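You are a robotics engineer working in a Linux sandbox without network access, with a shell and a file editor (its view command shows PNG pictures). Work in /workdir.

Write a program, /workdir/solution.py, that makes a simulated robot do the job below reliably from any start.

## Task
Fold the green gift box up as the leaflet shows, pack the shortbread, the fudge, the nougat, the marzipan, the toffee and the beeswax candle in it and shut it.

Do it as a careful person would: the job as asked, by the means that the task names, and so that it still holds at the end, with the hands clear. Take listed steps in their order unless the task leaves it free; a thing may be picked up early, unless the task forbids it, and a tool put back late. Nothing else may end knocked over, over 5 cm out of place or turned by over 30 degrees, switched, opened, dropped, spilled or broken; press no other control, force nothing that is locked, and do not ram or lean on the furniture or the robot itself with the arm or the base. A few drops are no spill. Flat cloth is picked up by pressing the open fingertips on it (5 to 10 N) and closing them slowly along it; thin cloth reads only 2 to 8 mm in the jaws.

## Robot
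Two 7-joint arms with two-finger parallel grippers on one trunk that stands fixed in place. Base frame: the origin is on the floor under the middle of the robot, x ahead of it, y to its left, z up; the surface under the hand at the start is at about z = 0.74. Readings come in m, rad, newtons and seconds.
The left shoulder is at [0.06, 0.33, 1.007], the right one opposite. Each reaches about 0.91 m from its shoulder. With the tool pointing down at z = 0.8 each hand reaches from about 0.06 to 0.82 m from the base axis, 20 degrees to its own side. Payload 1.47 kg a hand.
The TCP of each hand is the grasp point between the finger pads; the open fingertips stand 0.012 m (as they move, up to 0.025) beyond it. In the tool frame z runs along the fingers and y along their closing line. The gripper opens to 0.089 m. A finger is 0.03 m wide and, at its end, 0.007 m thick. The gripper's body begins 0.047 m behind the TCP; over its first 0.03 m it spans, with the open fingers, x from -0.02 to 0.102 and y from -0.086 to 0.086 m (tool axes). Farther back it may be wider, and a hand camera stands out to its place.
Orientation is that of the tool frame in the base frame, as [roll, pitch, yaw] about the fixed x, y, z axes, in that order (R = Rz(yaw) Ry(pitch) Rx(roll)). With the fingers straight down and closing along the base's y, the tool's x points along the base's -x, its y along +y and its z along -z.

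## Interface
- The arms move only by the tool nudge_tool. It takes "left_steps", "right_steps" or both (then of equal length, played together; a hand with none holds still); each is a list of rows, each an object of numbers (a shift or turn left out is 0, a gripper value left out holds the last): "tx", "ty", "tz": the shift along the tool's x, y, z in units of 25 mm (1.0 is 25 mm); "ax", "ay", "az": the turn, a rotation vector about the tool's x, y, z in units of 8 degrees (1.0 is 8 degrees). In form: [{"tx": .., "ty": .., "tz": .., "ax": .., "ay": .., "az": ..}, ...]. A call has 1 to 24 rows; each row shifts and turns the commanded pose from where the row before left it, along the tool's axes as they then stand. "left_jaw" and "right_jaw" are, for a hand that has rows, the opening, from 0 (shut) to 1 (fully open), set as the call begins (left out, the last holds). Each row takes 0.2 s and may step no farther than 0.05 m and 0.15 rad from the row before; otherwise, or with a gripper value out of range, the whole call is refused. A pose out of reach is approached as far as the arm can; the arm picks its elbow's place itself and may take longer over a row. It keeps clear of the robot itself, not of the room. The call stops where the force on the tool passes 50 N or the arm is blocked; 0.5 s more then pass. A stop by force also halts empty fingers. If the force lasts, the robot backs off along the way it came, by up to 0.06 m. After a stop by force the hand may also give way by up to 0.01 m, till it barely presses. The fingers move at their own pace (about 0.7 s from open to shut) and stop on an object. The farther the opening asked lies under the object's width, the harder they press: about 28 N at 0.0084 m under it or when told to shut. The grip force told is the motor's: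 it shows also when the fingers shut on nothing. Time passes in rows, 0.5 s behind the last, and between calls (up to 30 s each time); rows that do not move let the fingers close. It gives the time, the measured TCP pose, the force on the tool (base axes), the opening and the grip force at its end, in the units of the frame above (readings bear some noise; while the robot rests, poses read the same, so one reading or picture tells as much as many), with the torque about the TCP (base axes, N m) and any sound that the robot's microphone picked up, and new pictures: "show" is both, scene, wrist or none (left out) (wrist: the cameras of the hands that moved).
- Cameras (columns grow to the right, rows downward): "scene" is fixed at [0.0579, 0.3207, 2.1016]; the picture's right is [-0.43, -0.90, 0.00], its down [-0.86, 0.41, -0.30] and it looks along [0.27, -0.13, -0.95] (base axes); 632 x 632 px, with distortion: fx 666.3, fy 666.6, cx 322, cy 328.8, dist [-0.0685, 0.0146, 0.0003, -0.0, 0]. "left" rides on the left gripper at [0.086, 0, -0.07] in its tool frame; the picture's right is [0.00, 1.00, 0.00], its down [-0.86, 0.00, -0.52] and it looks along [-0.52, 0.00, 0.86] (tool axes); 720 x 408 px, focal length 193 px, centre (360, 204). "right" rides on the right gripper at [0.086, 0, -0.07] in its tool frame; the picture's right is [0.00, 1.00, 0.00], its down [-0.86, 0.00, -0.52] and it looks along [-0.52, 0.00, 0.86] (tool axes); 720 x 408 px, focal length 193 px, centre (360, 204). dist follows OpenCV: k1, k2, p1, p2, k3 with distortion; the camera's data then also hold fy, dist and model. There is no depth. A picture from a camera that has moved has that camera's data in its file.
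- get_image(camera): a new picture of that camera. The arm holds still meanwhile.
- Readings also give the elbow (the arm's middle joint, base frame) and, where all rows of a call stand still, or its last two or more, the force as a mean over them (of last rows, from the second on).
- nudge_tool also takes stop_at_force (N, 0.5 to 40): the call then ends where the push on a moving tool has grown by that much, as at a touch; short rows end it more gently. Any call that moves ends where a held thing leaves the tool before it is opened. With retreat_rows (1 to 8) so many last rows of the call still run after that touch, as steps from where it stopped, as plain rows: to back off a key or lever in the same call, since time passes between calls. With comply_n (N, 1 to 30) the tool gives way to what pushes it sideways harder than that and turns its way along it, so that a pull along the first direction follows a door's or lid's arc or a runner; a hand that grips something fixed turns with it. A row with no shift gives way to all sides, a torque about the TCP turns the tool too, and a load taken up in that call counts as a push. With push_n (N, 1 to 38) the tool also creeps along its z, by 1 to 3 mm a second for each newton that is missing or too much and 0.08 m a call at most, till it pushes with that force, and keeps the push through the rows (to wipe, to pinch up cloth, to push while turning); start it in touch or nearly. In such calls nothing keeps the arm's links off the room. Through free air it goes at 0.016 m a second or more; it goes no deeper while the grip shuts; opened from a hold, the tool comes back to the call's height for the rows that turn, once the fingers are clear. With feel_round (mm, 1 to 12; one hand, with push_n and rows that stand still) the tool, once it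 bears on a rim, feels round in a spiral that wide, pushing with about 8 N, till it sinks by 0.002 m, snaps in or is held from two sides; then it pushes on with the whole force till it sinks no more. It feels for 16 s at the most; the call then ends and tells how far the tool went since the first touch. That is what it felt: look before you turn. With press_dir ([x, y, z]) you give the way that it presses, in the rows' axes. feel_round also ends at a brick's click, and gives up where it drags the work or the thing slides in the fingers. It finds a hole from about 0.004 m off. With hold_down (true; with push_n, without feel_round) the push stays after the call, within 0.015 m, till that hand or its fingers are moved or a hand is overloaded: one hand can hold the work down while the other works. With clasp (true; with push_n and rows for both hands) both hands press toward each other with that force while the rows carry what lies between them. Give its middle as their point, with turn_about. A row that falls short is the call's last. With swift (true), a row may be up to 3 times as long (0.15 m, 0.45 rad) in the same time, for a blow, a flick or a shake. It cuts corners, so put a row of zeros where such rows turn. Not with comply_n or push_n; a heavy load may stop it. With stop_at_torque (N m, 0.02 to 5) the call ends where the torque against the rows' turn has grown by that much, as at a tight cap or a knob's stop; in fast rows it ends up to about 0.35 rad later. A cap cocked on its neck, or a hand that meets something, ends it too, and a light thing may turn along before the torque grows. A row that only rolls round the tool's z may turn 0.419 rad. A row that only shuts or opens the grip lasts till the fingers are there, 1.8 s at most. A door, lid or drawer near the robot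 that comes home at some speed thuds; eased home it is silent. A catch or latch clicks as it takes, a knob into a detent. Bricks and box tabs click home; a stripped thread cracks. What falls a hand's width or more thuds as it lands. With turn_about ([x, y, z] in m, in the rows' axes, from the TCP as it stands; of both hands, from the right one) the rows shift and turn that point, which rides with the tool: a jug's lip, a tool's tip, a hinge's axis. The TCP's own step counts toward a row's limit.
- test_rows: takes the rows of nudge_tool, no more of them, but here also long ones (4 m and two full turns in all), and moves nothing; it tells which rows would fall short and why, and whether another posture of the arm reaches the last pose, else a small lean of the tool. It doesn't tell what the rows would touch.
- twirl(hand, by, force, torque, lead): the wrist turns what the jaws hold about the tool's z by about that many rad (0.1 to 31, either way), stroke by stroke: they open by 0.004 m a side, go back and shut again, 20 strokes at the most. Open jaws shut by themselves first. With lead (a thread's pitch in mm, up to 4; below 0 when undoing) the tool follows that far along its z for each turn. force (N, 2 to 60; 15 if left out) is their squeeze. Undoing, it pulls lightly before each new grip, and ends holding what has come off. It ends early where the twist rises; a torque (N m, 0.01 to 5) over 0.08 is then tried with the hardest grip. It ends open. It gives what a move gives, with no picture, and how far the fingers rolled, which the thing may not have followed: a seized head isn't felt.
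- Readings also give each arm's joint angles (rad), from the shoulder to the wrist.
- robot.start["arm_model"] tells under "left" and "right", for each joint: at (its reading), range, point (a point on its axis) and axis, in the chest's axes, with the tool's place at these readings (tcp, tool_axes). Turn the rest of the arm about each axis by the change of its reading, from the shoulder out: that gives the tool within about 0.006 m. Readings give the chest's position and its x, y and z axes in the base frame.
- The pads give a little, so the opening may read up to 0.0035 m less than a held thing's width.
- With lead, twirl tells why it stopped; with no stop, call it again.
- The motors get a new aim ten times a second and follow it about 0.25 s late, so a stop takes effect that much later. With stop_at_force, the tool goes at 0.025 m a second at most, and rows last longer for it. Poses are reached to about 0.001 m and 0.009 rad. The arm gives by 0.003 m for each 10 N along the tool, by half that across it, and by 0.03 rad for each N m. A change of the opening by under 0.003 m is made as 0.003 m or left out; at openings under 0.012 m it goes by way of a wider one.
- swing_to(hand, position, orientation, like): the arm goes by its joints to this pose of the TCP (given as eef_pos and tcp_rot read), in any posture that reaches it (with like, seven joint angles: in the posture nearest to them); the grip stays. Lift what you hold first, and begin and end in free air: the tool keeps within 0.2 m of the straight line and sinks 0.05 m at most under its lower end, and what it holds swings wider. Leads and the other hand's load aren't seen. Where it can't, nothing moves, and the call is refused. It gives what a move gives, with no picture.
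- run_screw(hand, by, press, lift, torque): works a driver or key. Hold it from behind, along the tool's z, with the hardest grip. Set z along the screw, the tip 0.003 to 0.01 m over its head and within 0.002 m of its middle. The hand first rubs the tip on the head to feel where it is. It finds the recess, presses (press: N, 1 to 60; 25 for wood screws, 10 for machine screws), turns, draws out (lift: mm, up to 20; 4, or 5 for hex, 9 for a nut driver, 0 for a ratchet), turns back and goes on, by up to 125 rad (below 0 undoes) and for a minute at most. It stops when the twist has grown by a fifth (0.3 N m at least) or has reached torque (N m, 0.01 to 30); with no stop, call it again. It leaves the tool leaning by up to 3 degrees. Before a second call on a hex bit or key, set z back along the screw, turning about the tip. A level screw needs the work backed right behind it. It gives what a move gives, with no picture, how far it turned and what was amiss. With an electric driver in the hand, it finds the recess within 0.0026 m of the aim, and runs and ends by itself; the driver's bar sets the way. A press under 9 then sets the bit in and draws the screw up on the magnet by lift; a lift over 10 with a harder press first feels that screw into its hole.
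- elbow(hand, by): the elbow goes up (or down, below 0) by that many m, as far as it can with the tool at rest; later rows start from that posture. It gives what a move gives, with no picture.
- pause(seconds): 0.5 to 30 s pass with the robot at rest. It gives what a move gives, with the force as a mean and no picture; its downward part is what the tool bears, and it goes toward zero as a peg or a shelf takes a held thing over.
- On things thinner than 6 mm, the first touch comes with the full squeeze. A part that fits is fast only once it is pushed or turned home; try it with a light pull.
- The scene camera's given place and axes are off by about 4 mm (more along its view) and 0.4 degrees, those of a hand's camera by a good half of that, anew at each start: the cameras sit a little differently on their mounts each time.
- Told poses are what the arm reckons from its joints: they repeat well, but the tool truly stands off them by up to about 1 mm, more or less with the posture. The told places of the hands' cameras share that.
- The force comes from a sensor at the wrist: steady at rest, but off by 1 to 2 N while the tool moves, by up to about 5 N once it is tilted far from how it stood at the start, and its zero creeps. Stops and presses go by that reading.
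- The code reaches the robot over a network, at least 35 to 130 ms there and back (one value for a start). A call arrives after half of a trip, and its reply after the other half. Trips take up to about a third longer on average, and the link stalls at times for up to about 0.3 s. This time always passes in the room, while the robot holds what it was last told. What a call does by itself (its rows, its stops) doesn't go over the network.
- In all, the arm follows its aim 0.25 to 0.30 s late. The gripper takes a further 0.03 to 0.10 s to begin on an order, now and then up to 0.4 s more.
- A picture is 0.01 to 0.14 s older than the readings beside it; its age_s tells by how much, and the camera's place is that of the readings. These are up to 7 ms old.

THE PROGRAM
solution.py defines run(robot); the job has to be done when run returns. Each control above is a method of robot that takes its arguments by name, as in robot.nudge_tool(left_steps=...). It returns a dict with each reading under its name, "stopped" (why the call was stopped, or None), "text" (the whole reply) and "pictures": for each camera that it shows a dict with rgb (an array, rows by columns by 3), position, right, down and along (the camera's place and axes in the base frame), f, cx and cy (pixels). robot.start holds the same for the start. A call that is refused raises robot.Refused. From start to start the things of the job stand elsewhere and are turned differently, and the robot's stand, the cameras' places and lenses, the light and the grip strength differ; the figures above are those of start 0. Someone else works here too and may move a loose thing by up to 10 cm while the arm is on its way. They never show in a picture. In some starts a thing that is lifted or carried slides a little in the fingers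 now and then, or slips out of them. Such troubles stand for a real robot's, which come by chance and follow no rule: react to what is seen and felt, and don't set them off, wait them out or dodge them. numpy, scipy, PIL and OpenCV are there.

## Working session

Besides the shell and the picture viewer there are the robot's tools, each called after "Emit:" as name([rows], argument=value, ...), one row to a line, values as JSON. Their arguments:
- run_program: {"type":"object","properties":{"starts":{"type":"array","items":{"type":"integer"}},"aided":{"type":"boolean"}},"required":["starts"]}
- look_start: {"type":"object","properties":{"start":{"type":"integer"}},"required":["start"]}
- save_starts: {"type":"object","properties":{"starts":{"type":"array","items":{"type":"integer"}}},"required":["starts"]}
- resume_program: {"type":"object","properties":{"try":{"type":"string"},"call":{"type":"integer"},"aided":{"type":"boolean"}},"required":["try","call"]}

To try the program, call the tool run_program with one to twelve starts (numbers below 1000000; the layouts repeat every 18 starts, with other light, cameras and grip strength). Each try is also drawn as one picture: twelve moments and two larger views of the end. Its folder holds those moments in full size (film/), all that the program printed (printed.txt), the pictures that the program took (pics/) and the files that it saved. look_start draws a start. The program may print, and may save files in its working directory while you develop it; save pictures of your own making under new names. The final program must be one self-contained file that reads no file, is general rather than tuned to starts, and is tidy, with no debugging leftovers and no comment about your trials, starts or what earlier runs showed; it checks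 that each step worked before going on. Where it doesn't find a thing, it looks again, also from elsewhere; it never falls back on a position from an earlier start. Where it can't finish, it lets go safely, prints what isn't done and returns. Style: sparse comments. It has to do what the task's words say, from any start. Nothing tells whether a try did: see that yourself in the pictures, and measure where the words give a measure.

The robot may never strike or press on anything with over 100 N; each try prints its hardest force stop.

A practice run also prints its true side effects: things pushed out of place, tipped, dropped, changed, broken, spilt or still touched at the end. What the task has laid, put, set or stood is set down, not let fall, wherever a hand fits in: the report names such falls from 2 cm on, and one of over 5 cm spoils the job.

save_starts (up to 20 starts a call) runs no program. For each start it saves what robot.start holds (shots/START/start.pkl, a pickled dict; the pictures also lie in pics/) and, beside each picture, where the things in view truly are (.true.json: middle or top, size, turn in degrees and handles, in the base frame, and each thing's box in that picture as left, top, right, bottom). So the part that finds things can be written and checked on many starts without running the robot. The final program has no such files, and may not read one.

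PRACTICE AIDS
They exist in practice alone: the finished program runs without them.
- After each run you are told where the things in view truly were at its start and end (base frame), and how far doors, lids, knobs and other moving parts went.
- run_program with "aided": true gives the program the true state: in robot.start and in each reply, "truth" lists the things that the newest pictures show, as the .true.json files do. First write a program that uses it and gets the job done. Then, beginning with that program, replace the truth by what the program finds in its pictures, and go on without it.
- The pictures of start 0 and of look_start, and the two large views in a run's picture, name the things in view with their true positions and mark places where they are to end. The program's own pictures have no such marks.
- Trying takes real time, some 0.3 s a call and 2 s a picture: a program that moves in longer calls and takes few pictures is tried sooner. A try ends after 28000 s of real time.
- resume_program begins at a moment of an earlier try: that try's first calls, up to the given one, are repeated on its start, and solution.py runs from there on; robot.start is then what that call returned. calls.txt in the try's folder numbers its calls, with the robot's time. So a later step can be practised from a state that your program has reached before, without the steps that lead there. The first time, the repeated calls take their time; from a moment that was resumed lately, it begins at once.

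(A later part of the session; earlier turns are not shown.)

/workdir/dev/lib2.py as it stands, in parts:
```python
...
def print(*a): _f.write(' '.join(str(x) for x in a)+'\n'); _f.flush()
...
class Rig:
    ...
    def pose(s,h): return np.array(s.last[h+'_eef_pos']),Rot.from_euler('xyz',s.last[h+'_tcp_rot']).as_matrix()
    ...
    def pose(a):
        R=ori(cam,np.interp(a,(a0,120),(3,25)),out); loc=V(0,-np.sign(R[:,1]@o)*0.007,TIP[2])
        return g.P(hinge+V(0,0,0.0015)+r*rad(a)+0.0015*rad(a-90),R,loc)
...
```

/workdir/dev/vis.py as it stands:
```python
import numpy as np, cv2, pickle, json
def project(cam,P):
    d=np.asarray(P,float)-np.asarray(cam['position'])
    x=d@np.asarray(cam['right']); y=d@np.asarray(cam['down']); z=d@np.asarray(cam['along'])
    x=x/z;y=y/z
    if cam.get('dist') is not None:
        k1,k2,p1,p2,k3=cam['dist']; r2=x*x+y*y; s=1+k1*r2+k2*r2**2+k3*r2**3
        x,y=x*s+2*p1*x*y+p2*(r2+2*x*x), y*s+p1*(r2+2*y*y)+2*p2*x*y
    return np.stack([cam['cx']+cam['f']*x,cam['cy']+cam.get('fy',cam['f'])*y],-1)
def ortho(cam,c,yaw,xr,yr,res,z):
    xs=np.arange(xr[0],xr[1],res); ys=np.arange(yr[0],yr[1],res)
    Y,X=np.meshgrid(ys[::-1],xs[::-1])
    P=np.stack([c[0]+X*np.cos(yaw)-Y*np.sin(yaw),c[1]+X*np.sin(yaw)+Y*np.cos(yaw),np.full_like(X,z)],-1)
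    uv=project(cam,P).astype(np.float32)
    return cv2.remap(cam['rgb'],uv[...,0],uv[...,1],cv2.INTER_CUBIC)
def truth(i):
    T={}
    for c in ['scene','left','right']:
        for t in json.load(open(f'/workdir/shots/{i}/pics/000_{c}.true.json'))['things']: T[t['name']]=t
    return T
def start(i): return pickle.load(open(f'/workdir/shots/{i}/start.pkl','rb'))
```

View /workdir/pics/m.png

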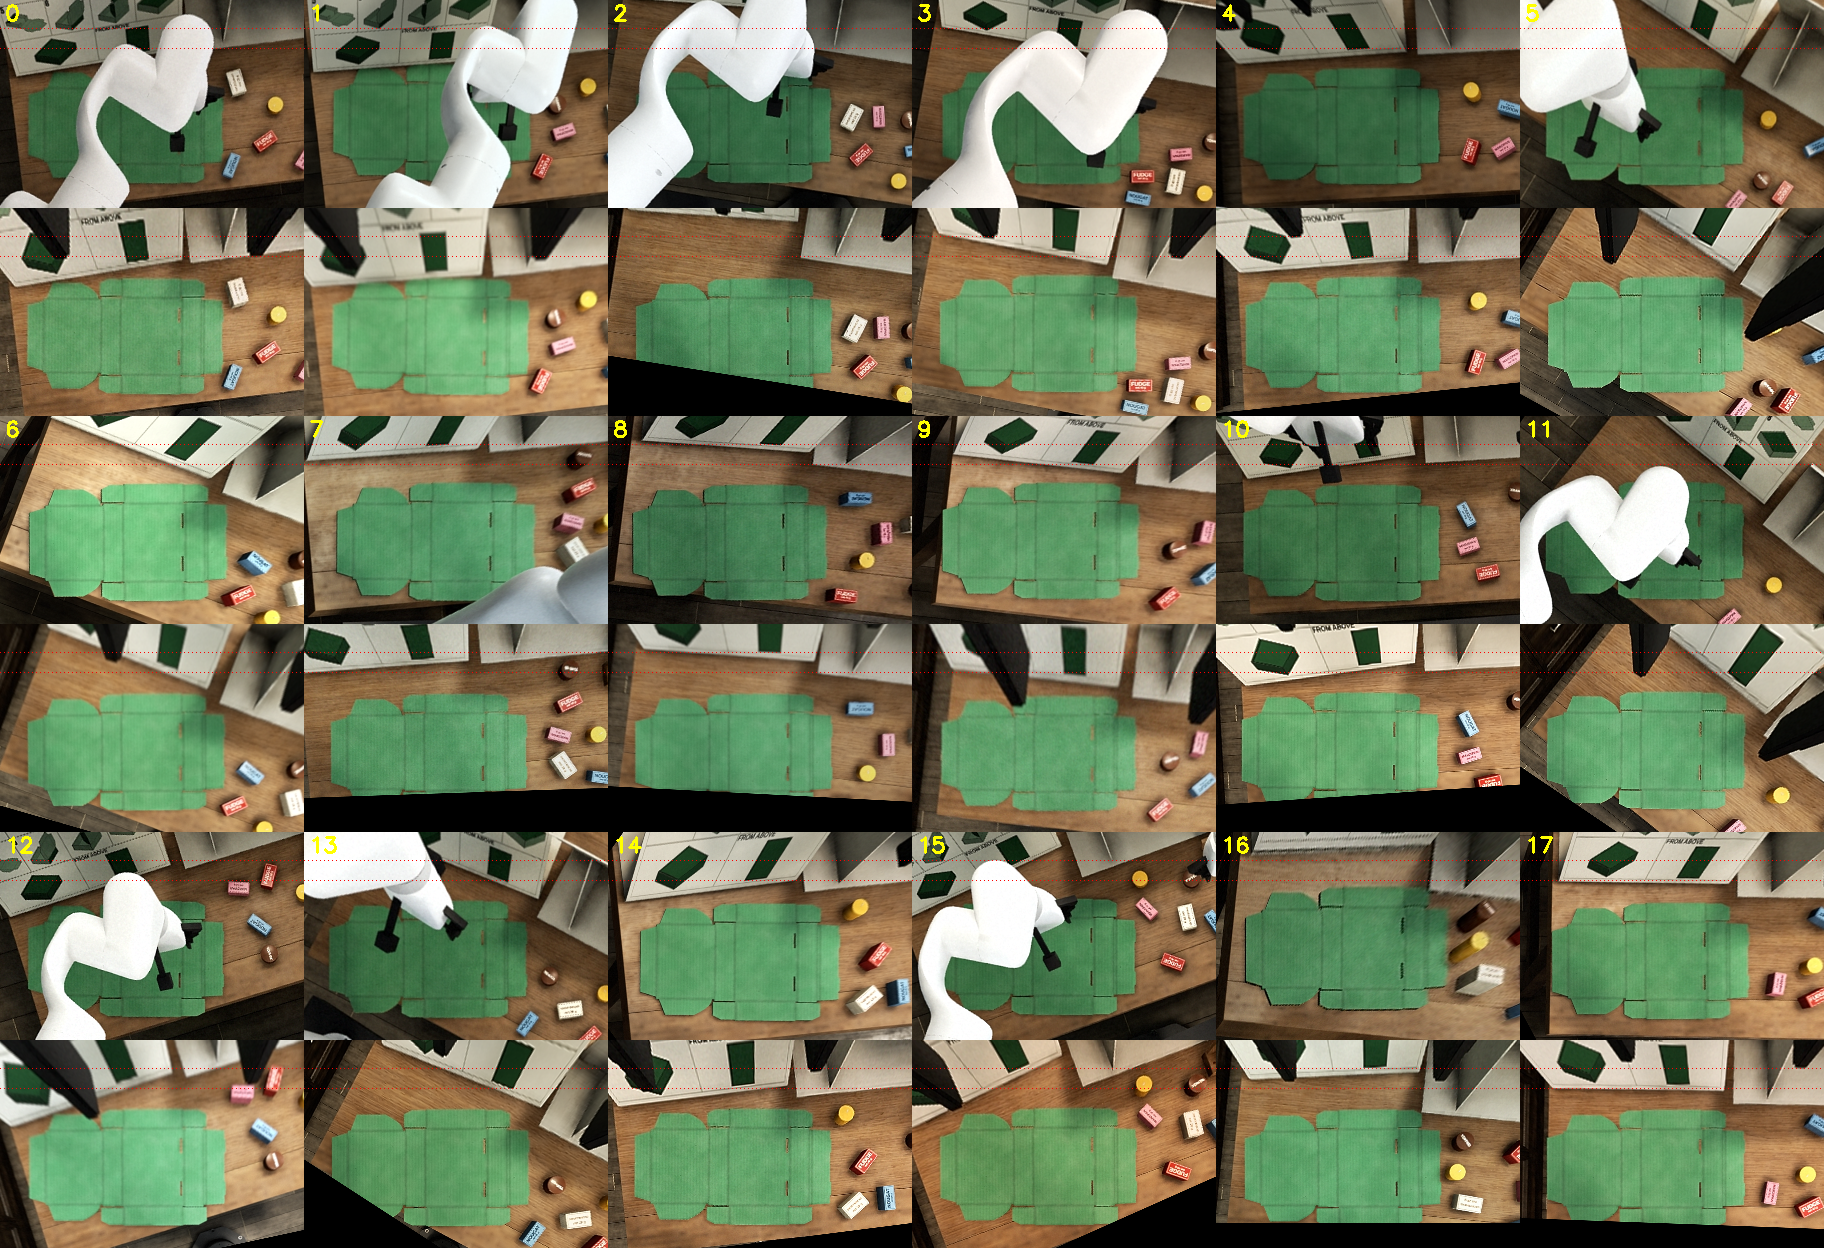

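```bash
cd /workdir && cat > dev/kin3.py <<'E'
import numpy as np
import cv2
from scipy.spatial.transform import Rotation as Rot

L, R = 'left', 'right'
OTHER = {L: R, R: L}
D = np.radians
WMAX = 0.0888
GIVE = np.array([0.62, 0.84, 1.3, 1.25, 1.5, 2.3, 0.8]) * 1e-3


def V(*a):
    return np.array(a, float)


def unit(v):
    return v / np.linalg.norm(v)


def rotvec(v):
    return cv2.Rodrigues(np.asarray(v, float))[0]


def logrot(M):
    return Rot.from_matrix(M).as_rotvec()


def rot(axis, deg):
    return rotvec(unit(np.asarray(axis, float)) * D(deg))


def az(deg):
    return V(np.cos(D(deg)), np.sin(D(deg)), 0)


UP = V(0, 0, 1)


def ori(cam, lean=0, to=0):
    """Fingers down, the camera towards azimuth cam, the wrist leaning towards azimuth to."""
    return rot(az(to + 90), lean) @ rot(UP, cam - 180) @ np.diag([-1., 1, -1])


def tip_ext(w):
    return 0.055 * np.cos(np.arcsin((w / 2 - 0.009) / 0.055)) - 0.0299


TIP = V(0, 0, tip_ext(0))


def segment_gaps(a, b):
    """Gaps between two sets of capsules (start, end, radius)."""
    p, d1, q, d2 = a[0][:, None], (a[1] - a[0])[:, None], b[0][None], (b[1] - b[0])[None]
    r = p - q
    A, E, B = (d1 * d1).sum(-1) + 1e-12, (d2 * d2).sum(-1) + 1e-12, (d1 * d2).sum(-1)
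    C, F = (d1 * r).sum(-1), (d2 * r).sum(-1)
    s = np.clip((B * F - C * E) / (A * E - B * B + 1e-15), 0, 1)
    t = np.clip((B * s + F) / E, 0, 1)
    s = np.clip((B * t - C) / A, 0, 1)
    return np.linalg.norm(r + s[..., None] * d1 - t[..., None] * d2, axis=-1) - a[2][:, None] - b[2][None]


class Arm:
    def __init__(self, start, hand):
        m = start['arm_model'][hand]
        C, o = np.array(start['chest axes']).T, np.array(start['chest position'])
        self.side = 1 if hand == R else -1
        self.q0, self.lim = np.array(m['at']), np.array(m['range'])
        self.pt = np.array(m['point']) @ C.T + o
        self.ax = np.array([unit(C @ a) for a in m['axis']])
        self.K = np.array([np.cross(np.eye(3), a) for a in self.ax])
        self.KK = self.K @ self.K
        self.p0 = C @ np.array(m['tcp']) + o
        self.R0 = Rot.from_matrix(C @ np.array(m['tool_axes']).T).as_matrix()

    def fk(self, q):
        d = (q - self.q0)[:, None, None]
        turn = np.eye(3) + np.sin(d) * self.K + (1 - np.cos(d)) * self.KK
        M, t, P, A = np.eye(3), np.zeros(3), np.empty((7, 3)), np.empty((7, 3))
        for i in range(7):
            P[i], A[i] = M @ self.pt[i] + t, M @ self.ax[i]
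            M = M @ turn[i]
            t = P[i] - M @ self.pt[i]
        return M @ self.p0 + t, M @ self.R0, P, A

    def ik(self, pose, q, swivel=None, rounds=30):
        q = np.array(q, float)
        for _ in range(rounds):
            p, M, P, A = self.fk(q)
            e = np.concatenate([pose[0] - p, 0.3 * cv2.Rodrigues(pose[1] @ M.T)[0][:, 0]])
            J = np.vstack([np.cross(A, p - P).T, 0.3 * A.T])
            if swivel is not None:
                J, e = np.vstack([J, 0.3 * np.eye(7)[2]]), np.append(e, 0.3 * (swivel - q[2]))
            if e @ e < 1e-8:
                return q
            d = J.T @ np.linalg.solve(J @ J.T + 1e-4 * np.eye(len(e)), e)
            q += d * min(1, 0.4 / np.abs(d).max())
        return None

    def slack(self, q):
        """Least angle left to a joint limit or to the stretched elbow."""
        return min((q - self.lim[:, 0]).min(), (self.lim[:, 1] - q).min(), q[3] - 0.62)

    def solve(self, pose, swivel=0.0):
        d = pose[0] - 0.2 * pose[1][:, 2] - self.pt[1]
        bearing = np.arctan2(d[1], d[0])
        x = pose[1][:, 0]
        roll = (bearing - np.arctan2(x[1], x[0]) + np.pi) % (2 * np.pi) - np.pi
        q = self.ik(pose, [self.side * bearing, 0.3, swivel, 1.8, 0, 1.0, self.side * roll], swivel)
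        if q is not None:
            q[::2] = (q[::2] + np.pi) % (2 * np.pi) - np.pi
        return q

    def give(self, q, force, torque):
        p, M, P, A = self.fk(q)
        J, z = np.vstack([np.cross(A, p - P).T, A.T]), M[:, 2]
        d = J @ (GIVE * (J.T @ np.r_[force, torque]))
        return d[:3] + 0.00017 * force + 0.00011 * z * (z @ force), d[3:] + 0.029 * torque

    def capsules(self, q, w):
        p, M, P, A = self.fk(q)
        sh, el, wr, fl, z = P[1], P[3], P[5], P[6], M[:, 2]
        up, fore, s2, s4, s6 = (self.side * A[i] for i in (2, 4, 1, 3, 5))
        C = [(sh - 0.25 * UP, sh, 0.06), (sh, sh + 0.075 * s2, 0.057),
             (sh + 0.07 * s2, sh + 0.07 * s2 + 0.13 * up, 0.055), (sh + 0.14 * up, el, 0.06),
             (el - 0.07 * s4, el + 0.01 * s4, 0.055), (el - 0.07 * s4, wr - 0.24 * fore - 0.05 * s4, 0.052),
             (wr - 0.3 * fore, wr - 0.15 * fore, 0.048), (wr - 0.15 * fore, wr - 0.08 * fore - 0.05 * s6, 0.04),
             (wr - 0.08 * fore - 0.05 * s6, wr - 0.055 * s6, 0.037), (wr - 0.055 * s6, wr + 0.005 * s6, 0.045),
             (wr, fl - 0.097 * z, 0.046), (fl - 0.105 * z, fl - 0.01 * z, 0.043)]
        e = tip_ext(w)
        T = [((0.035, 0, -0.125), (0.09, 0, -0.075), 0.011), ((0.09, 0, -0.072), (0.09, 0, -0.072), 0.021),
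             ((-0.033, 0, -0.115), (-0.033, 0, -0.09), 0.024)]
        for s in (-1, 1):
            knuckle = (0, s * (0.042 + 0.37 * w), -0.047 - 0.1 * w)
            T += [((0, s * 0.018, -0.125), (0, s * 0.028, -0.077), 0.034), ((0, s * 0.035, -0.075), knuckle, 0.013),
                  (knuckle, (0, s * (w / 2 + 0.008), e - 0.045), 0.013)]
            T += [((x, s * (w / 2 + 0.005), e - 0.045), (x, s * (w / 2 + 0.003), e - 0.006), 0.006) for x in (-0.009, 0.009)]
        a, b, r = (np.array(x) for x in zip(*C))
        ta, tb, tr = (np.array(x) for x in zip(*T))
        return np.vstack([a, p + ta @ M.T]), np.vstack([b, p + tb @ M.T]), np.r_[r, tr]
E
cat > dev/t3.py <<'E'
import sys; sys.path.insert(0,'dev')
from kin3 import *
from vis import *
import time
np.set_printoptions(precision=3,suppress=True,linewidth=200)
s=start(16); A={h:Arm(s,h) for h in (L,R)}
W=pickle.load(open('runs/017_start16/views.pkl','rb'))
for cam,o,c in W: print(np.array(o['right_joint angles']),np.array(o['left_joint angles']))
t=time.time()
for h in (L,R):
  for cam in (0,90,200,270):
    for lean in (0,30):
        print(h,cam,lean,A[h].solve((V(0.45,0.15,0.77),ori(cam,lean,90 if h==L else 270))))
print(time.time()-t)
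print(A[R].lim)
for d in (0.6,0.65,0.7,0.71,0.72,0.725): print(d,A[R].solve((V(0.06+d,-0.33,0.765),ori(0))))
E
python dev/t3.py
```

```text
[ 0.611 -0.033 -0.113  2.222 -0.009  0.953  2.073] [ 2.262 -0.913 -1.522  1.663 -0.913  1.552 -2.347]
[ 0.611 -0.033 -0.113  2.222 -0.009  0.953  2.073] [-0.14  -0.272 -0.007  2.159  0.782  1.449  1.248]
[ 0.609 -0.035 -0.112  2.224 -0.009  0.951  1.288] [-0.138 -0.272 -0.009  2.157  0.78   1.449  1.246]
[ 0.609 -0.037 -0.112  2.225 -0.009  0.948  0.501] [-0.138 -0.272 -0.009  2.157  0.78   1.449  1.246]
[ 0.609 -0.033 -0.113  2.218 -0.009  0.958 -0.284] [-0.138 -0.272 -0.009  2.159  0.78   1.449  1.246]
[ 0.607 -0.033 -0.113  2.218 -0.005  0.958 -1.08 ] [-0.138 -0.272 -0.009  2.157  0.78   1.449  1.246]
[ 0.607 -0.033 -0.113  2.218 -0.005  0.958 -1.08 ] [-0.138 -0.272 -0.009  2.157  0.78   1.449  1.246]
[ 0.607 -0.033 -0.113  2.218 -0.005  0.958 -1.077] [-0.019 -0.094  0.089  2.409  1.134  1.131  0.951]
[ 0.56  -0.033 -0.065  2.22  -0.005  0.956  0.497] [-0.019 -0.096  0.089  2.41   1.136  1.129  0.949]
[ 0.56  -0.033 -0.065  2.22  -0.005  0.956  0.496] [-0.019 -0.096  0.089  2.41   1.136  1.129  0.949]
[ 0.513 -0.033 -0.021  2.222  0.002  0.955  2.063] [-0.019 -0.096  0.089  2.41   1.136  1.129  0.949]
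[ 0.513 -0.033 -0.021  2.222  0.002  0.955  2.063] [-0.019 -0.096  0.089  2.41   1.136  1.129  0.949]
left 0 0 [ 0.432  0.239 -0.     2.399 -0.     0.504  0.433]
left 0 30 [ 0.287  0.244 -0.     2.433  1.072  0.578 -0.666]
left 90 0 [ 0.432  0.239 -0.     2.399 -0.     0.504  2.003]
left 90 30 [ 0.287  0.244 -0.     2.433  1.072  0.578  0.905]
left 200 0 [ 0.432  0.239 -0.     2.398 -0.     0.504 -2.36 ]
left 200 30 [ 0.287  0.244 -0.     2.433  1.071  0.578  2.825]
left 270 0 [ 0.432  0.239 -0.     2.399 -0.     0.504 -1.138]
left 270 30 [ 0.287  0.244 -0.     2.433  1.071  0.578 -2.236]
right 0 0 [ 0.888  0.739  0.     1.565 -0.     0.838  0.888]
right 0 30 [ 0.852  0.617  0.     1.892  1.005  0.401 -0.044]
right 90 0 [ 0.888  0.739  0.     1.565 -0.     0.838 -0.683]
right 90 30 [ 0.852  0.617  0.     1.891  1.005  0.401 -1.615]
right 200 0 [ 0.888  0.739  0.     1.565 -0.     0.838 -2.603]
right 200 30 [ 0.852  0.617 -0.     1.892  1.005  0.401  2.748]
right 270 0 [ 0.888  0.739  0.     1.565 -0.     0.838  2.459]
right 270 30 [0.852 0.617 0.    1.892 1.005 0.401 1.527]
0.009699821472167969
[[-3.054  3.054]
 [-2.025  2.059]
 [-3.054  3.054]
 [-0.052  3.159]
 [-3.054  3.054]
 [-1.658  3.107]
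 [-3.054  3.054]]
0.6 [-0.     0.692  0.     1.665 -0.     0.785 -0.   ]
0.65 [-0.     0.856  0.     1.372 -0.     0.914 -0.   ]
0.7 [ 0.     1.085  0.     0.954 -0.     1.102 -0.   ]
0.71 [ 0.     1.155  0.     0.825 -0.     1.161 -0.   ]
0.72 [ 0.     1.258  0.     0.637 -0.     1.247 -0.   ]
0.725 None
```

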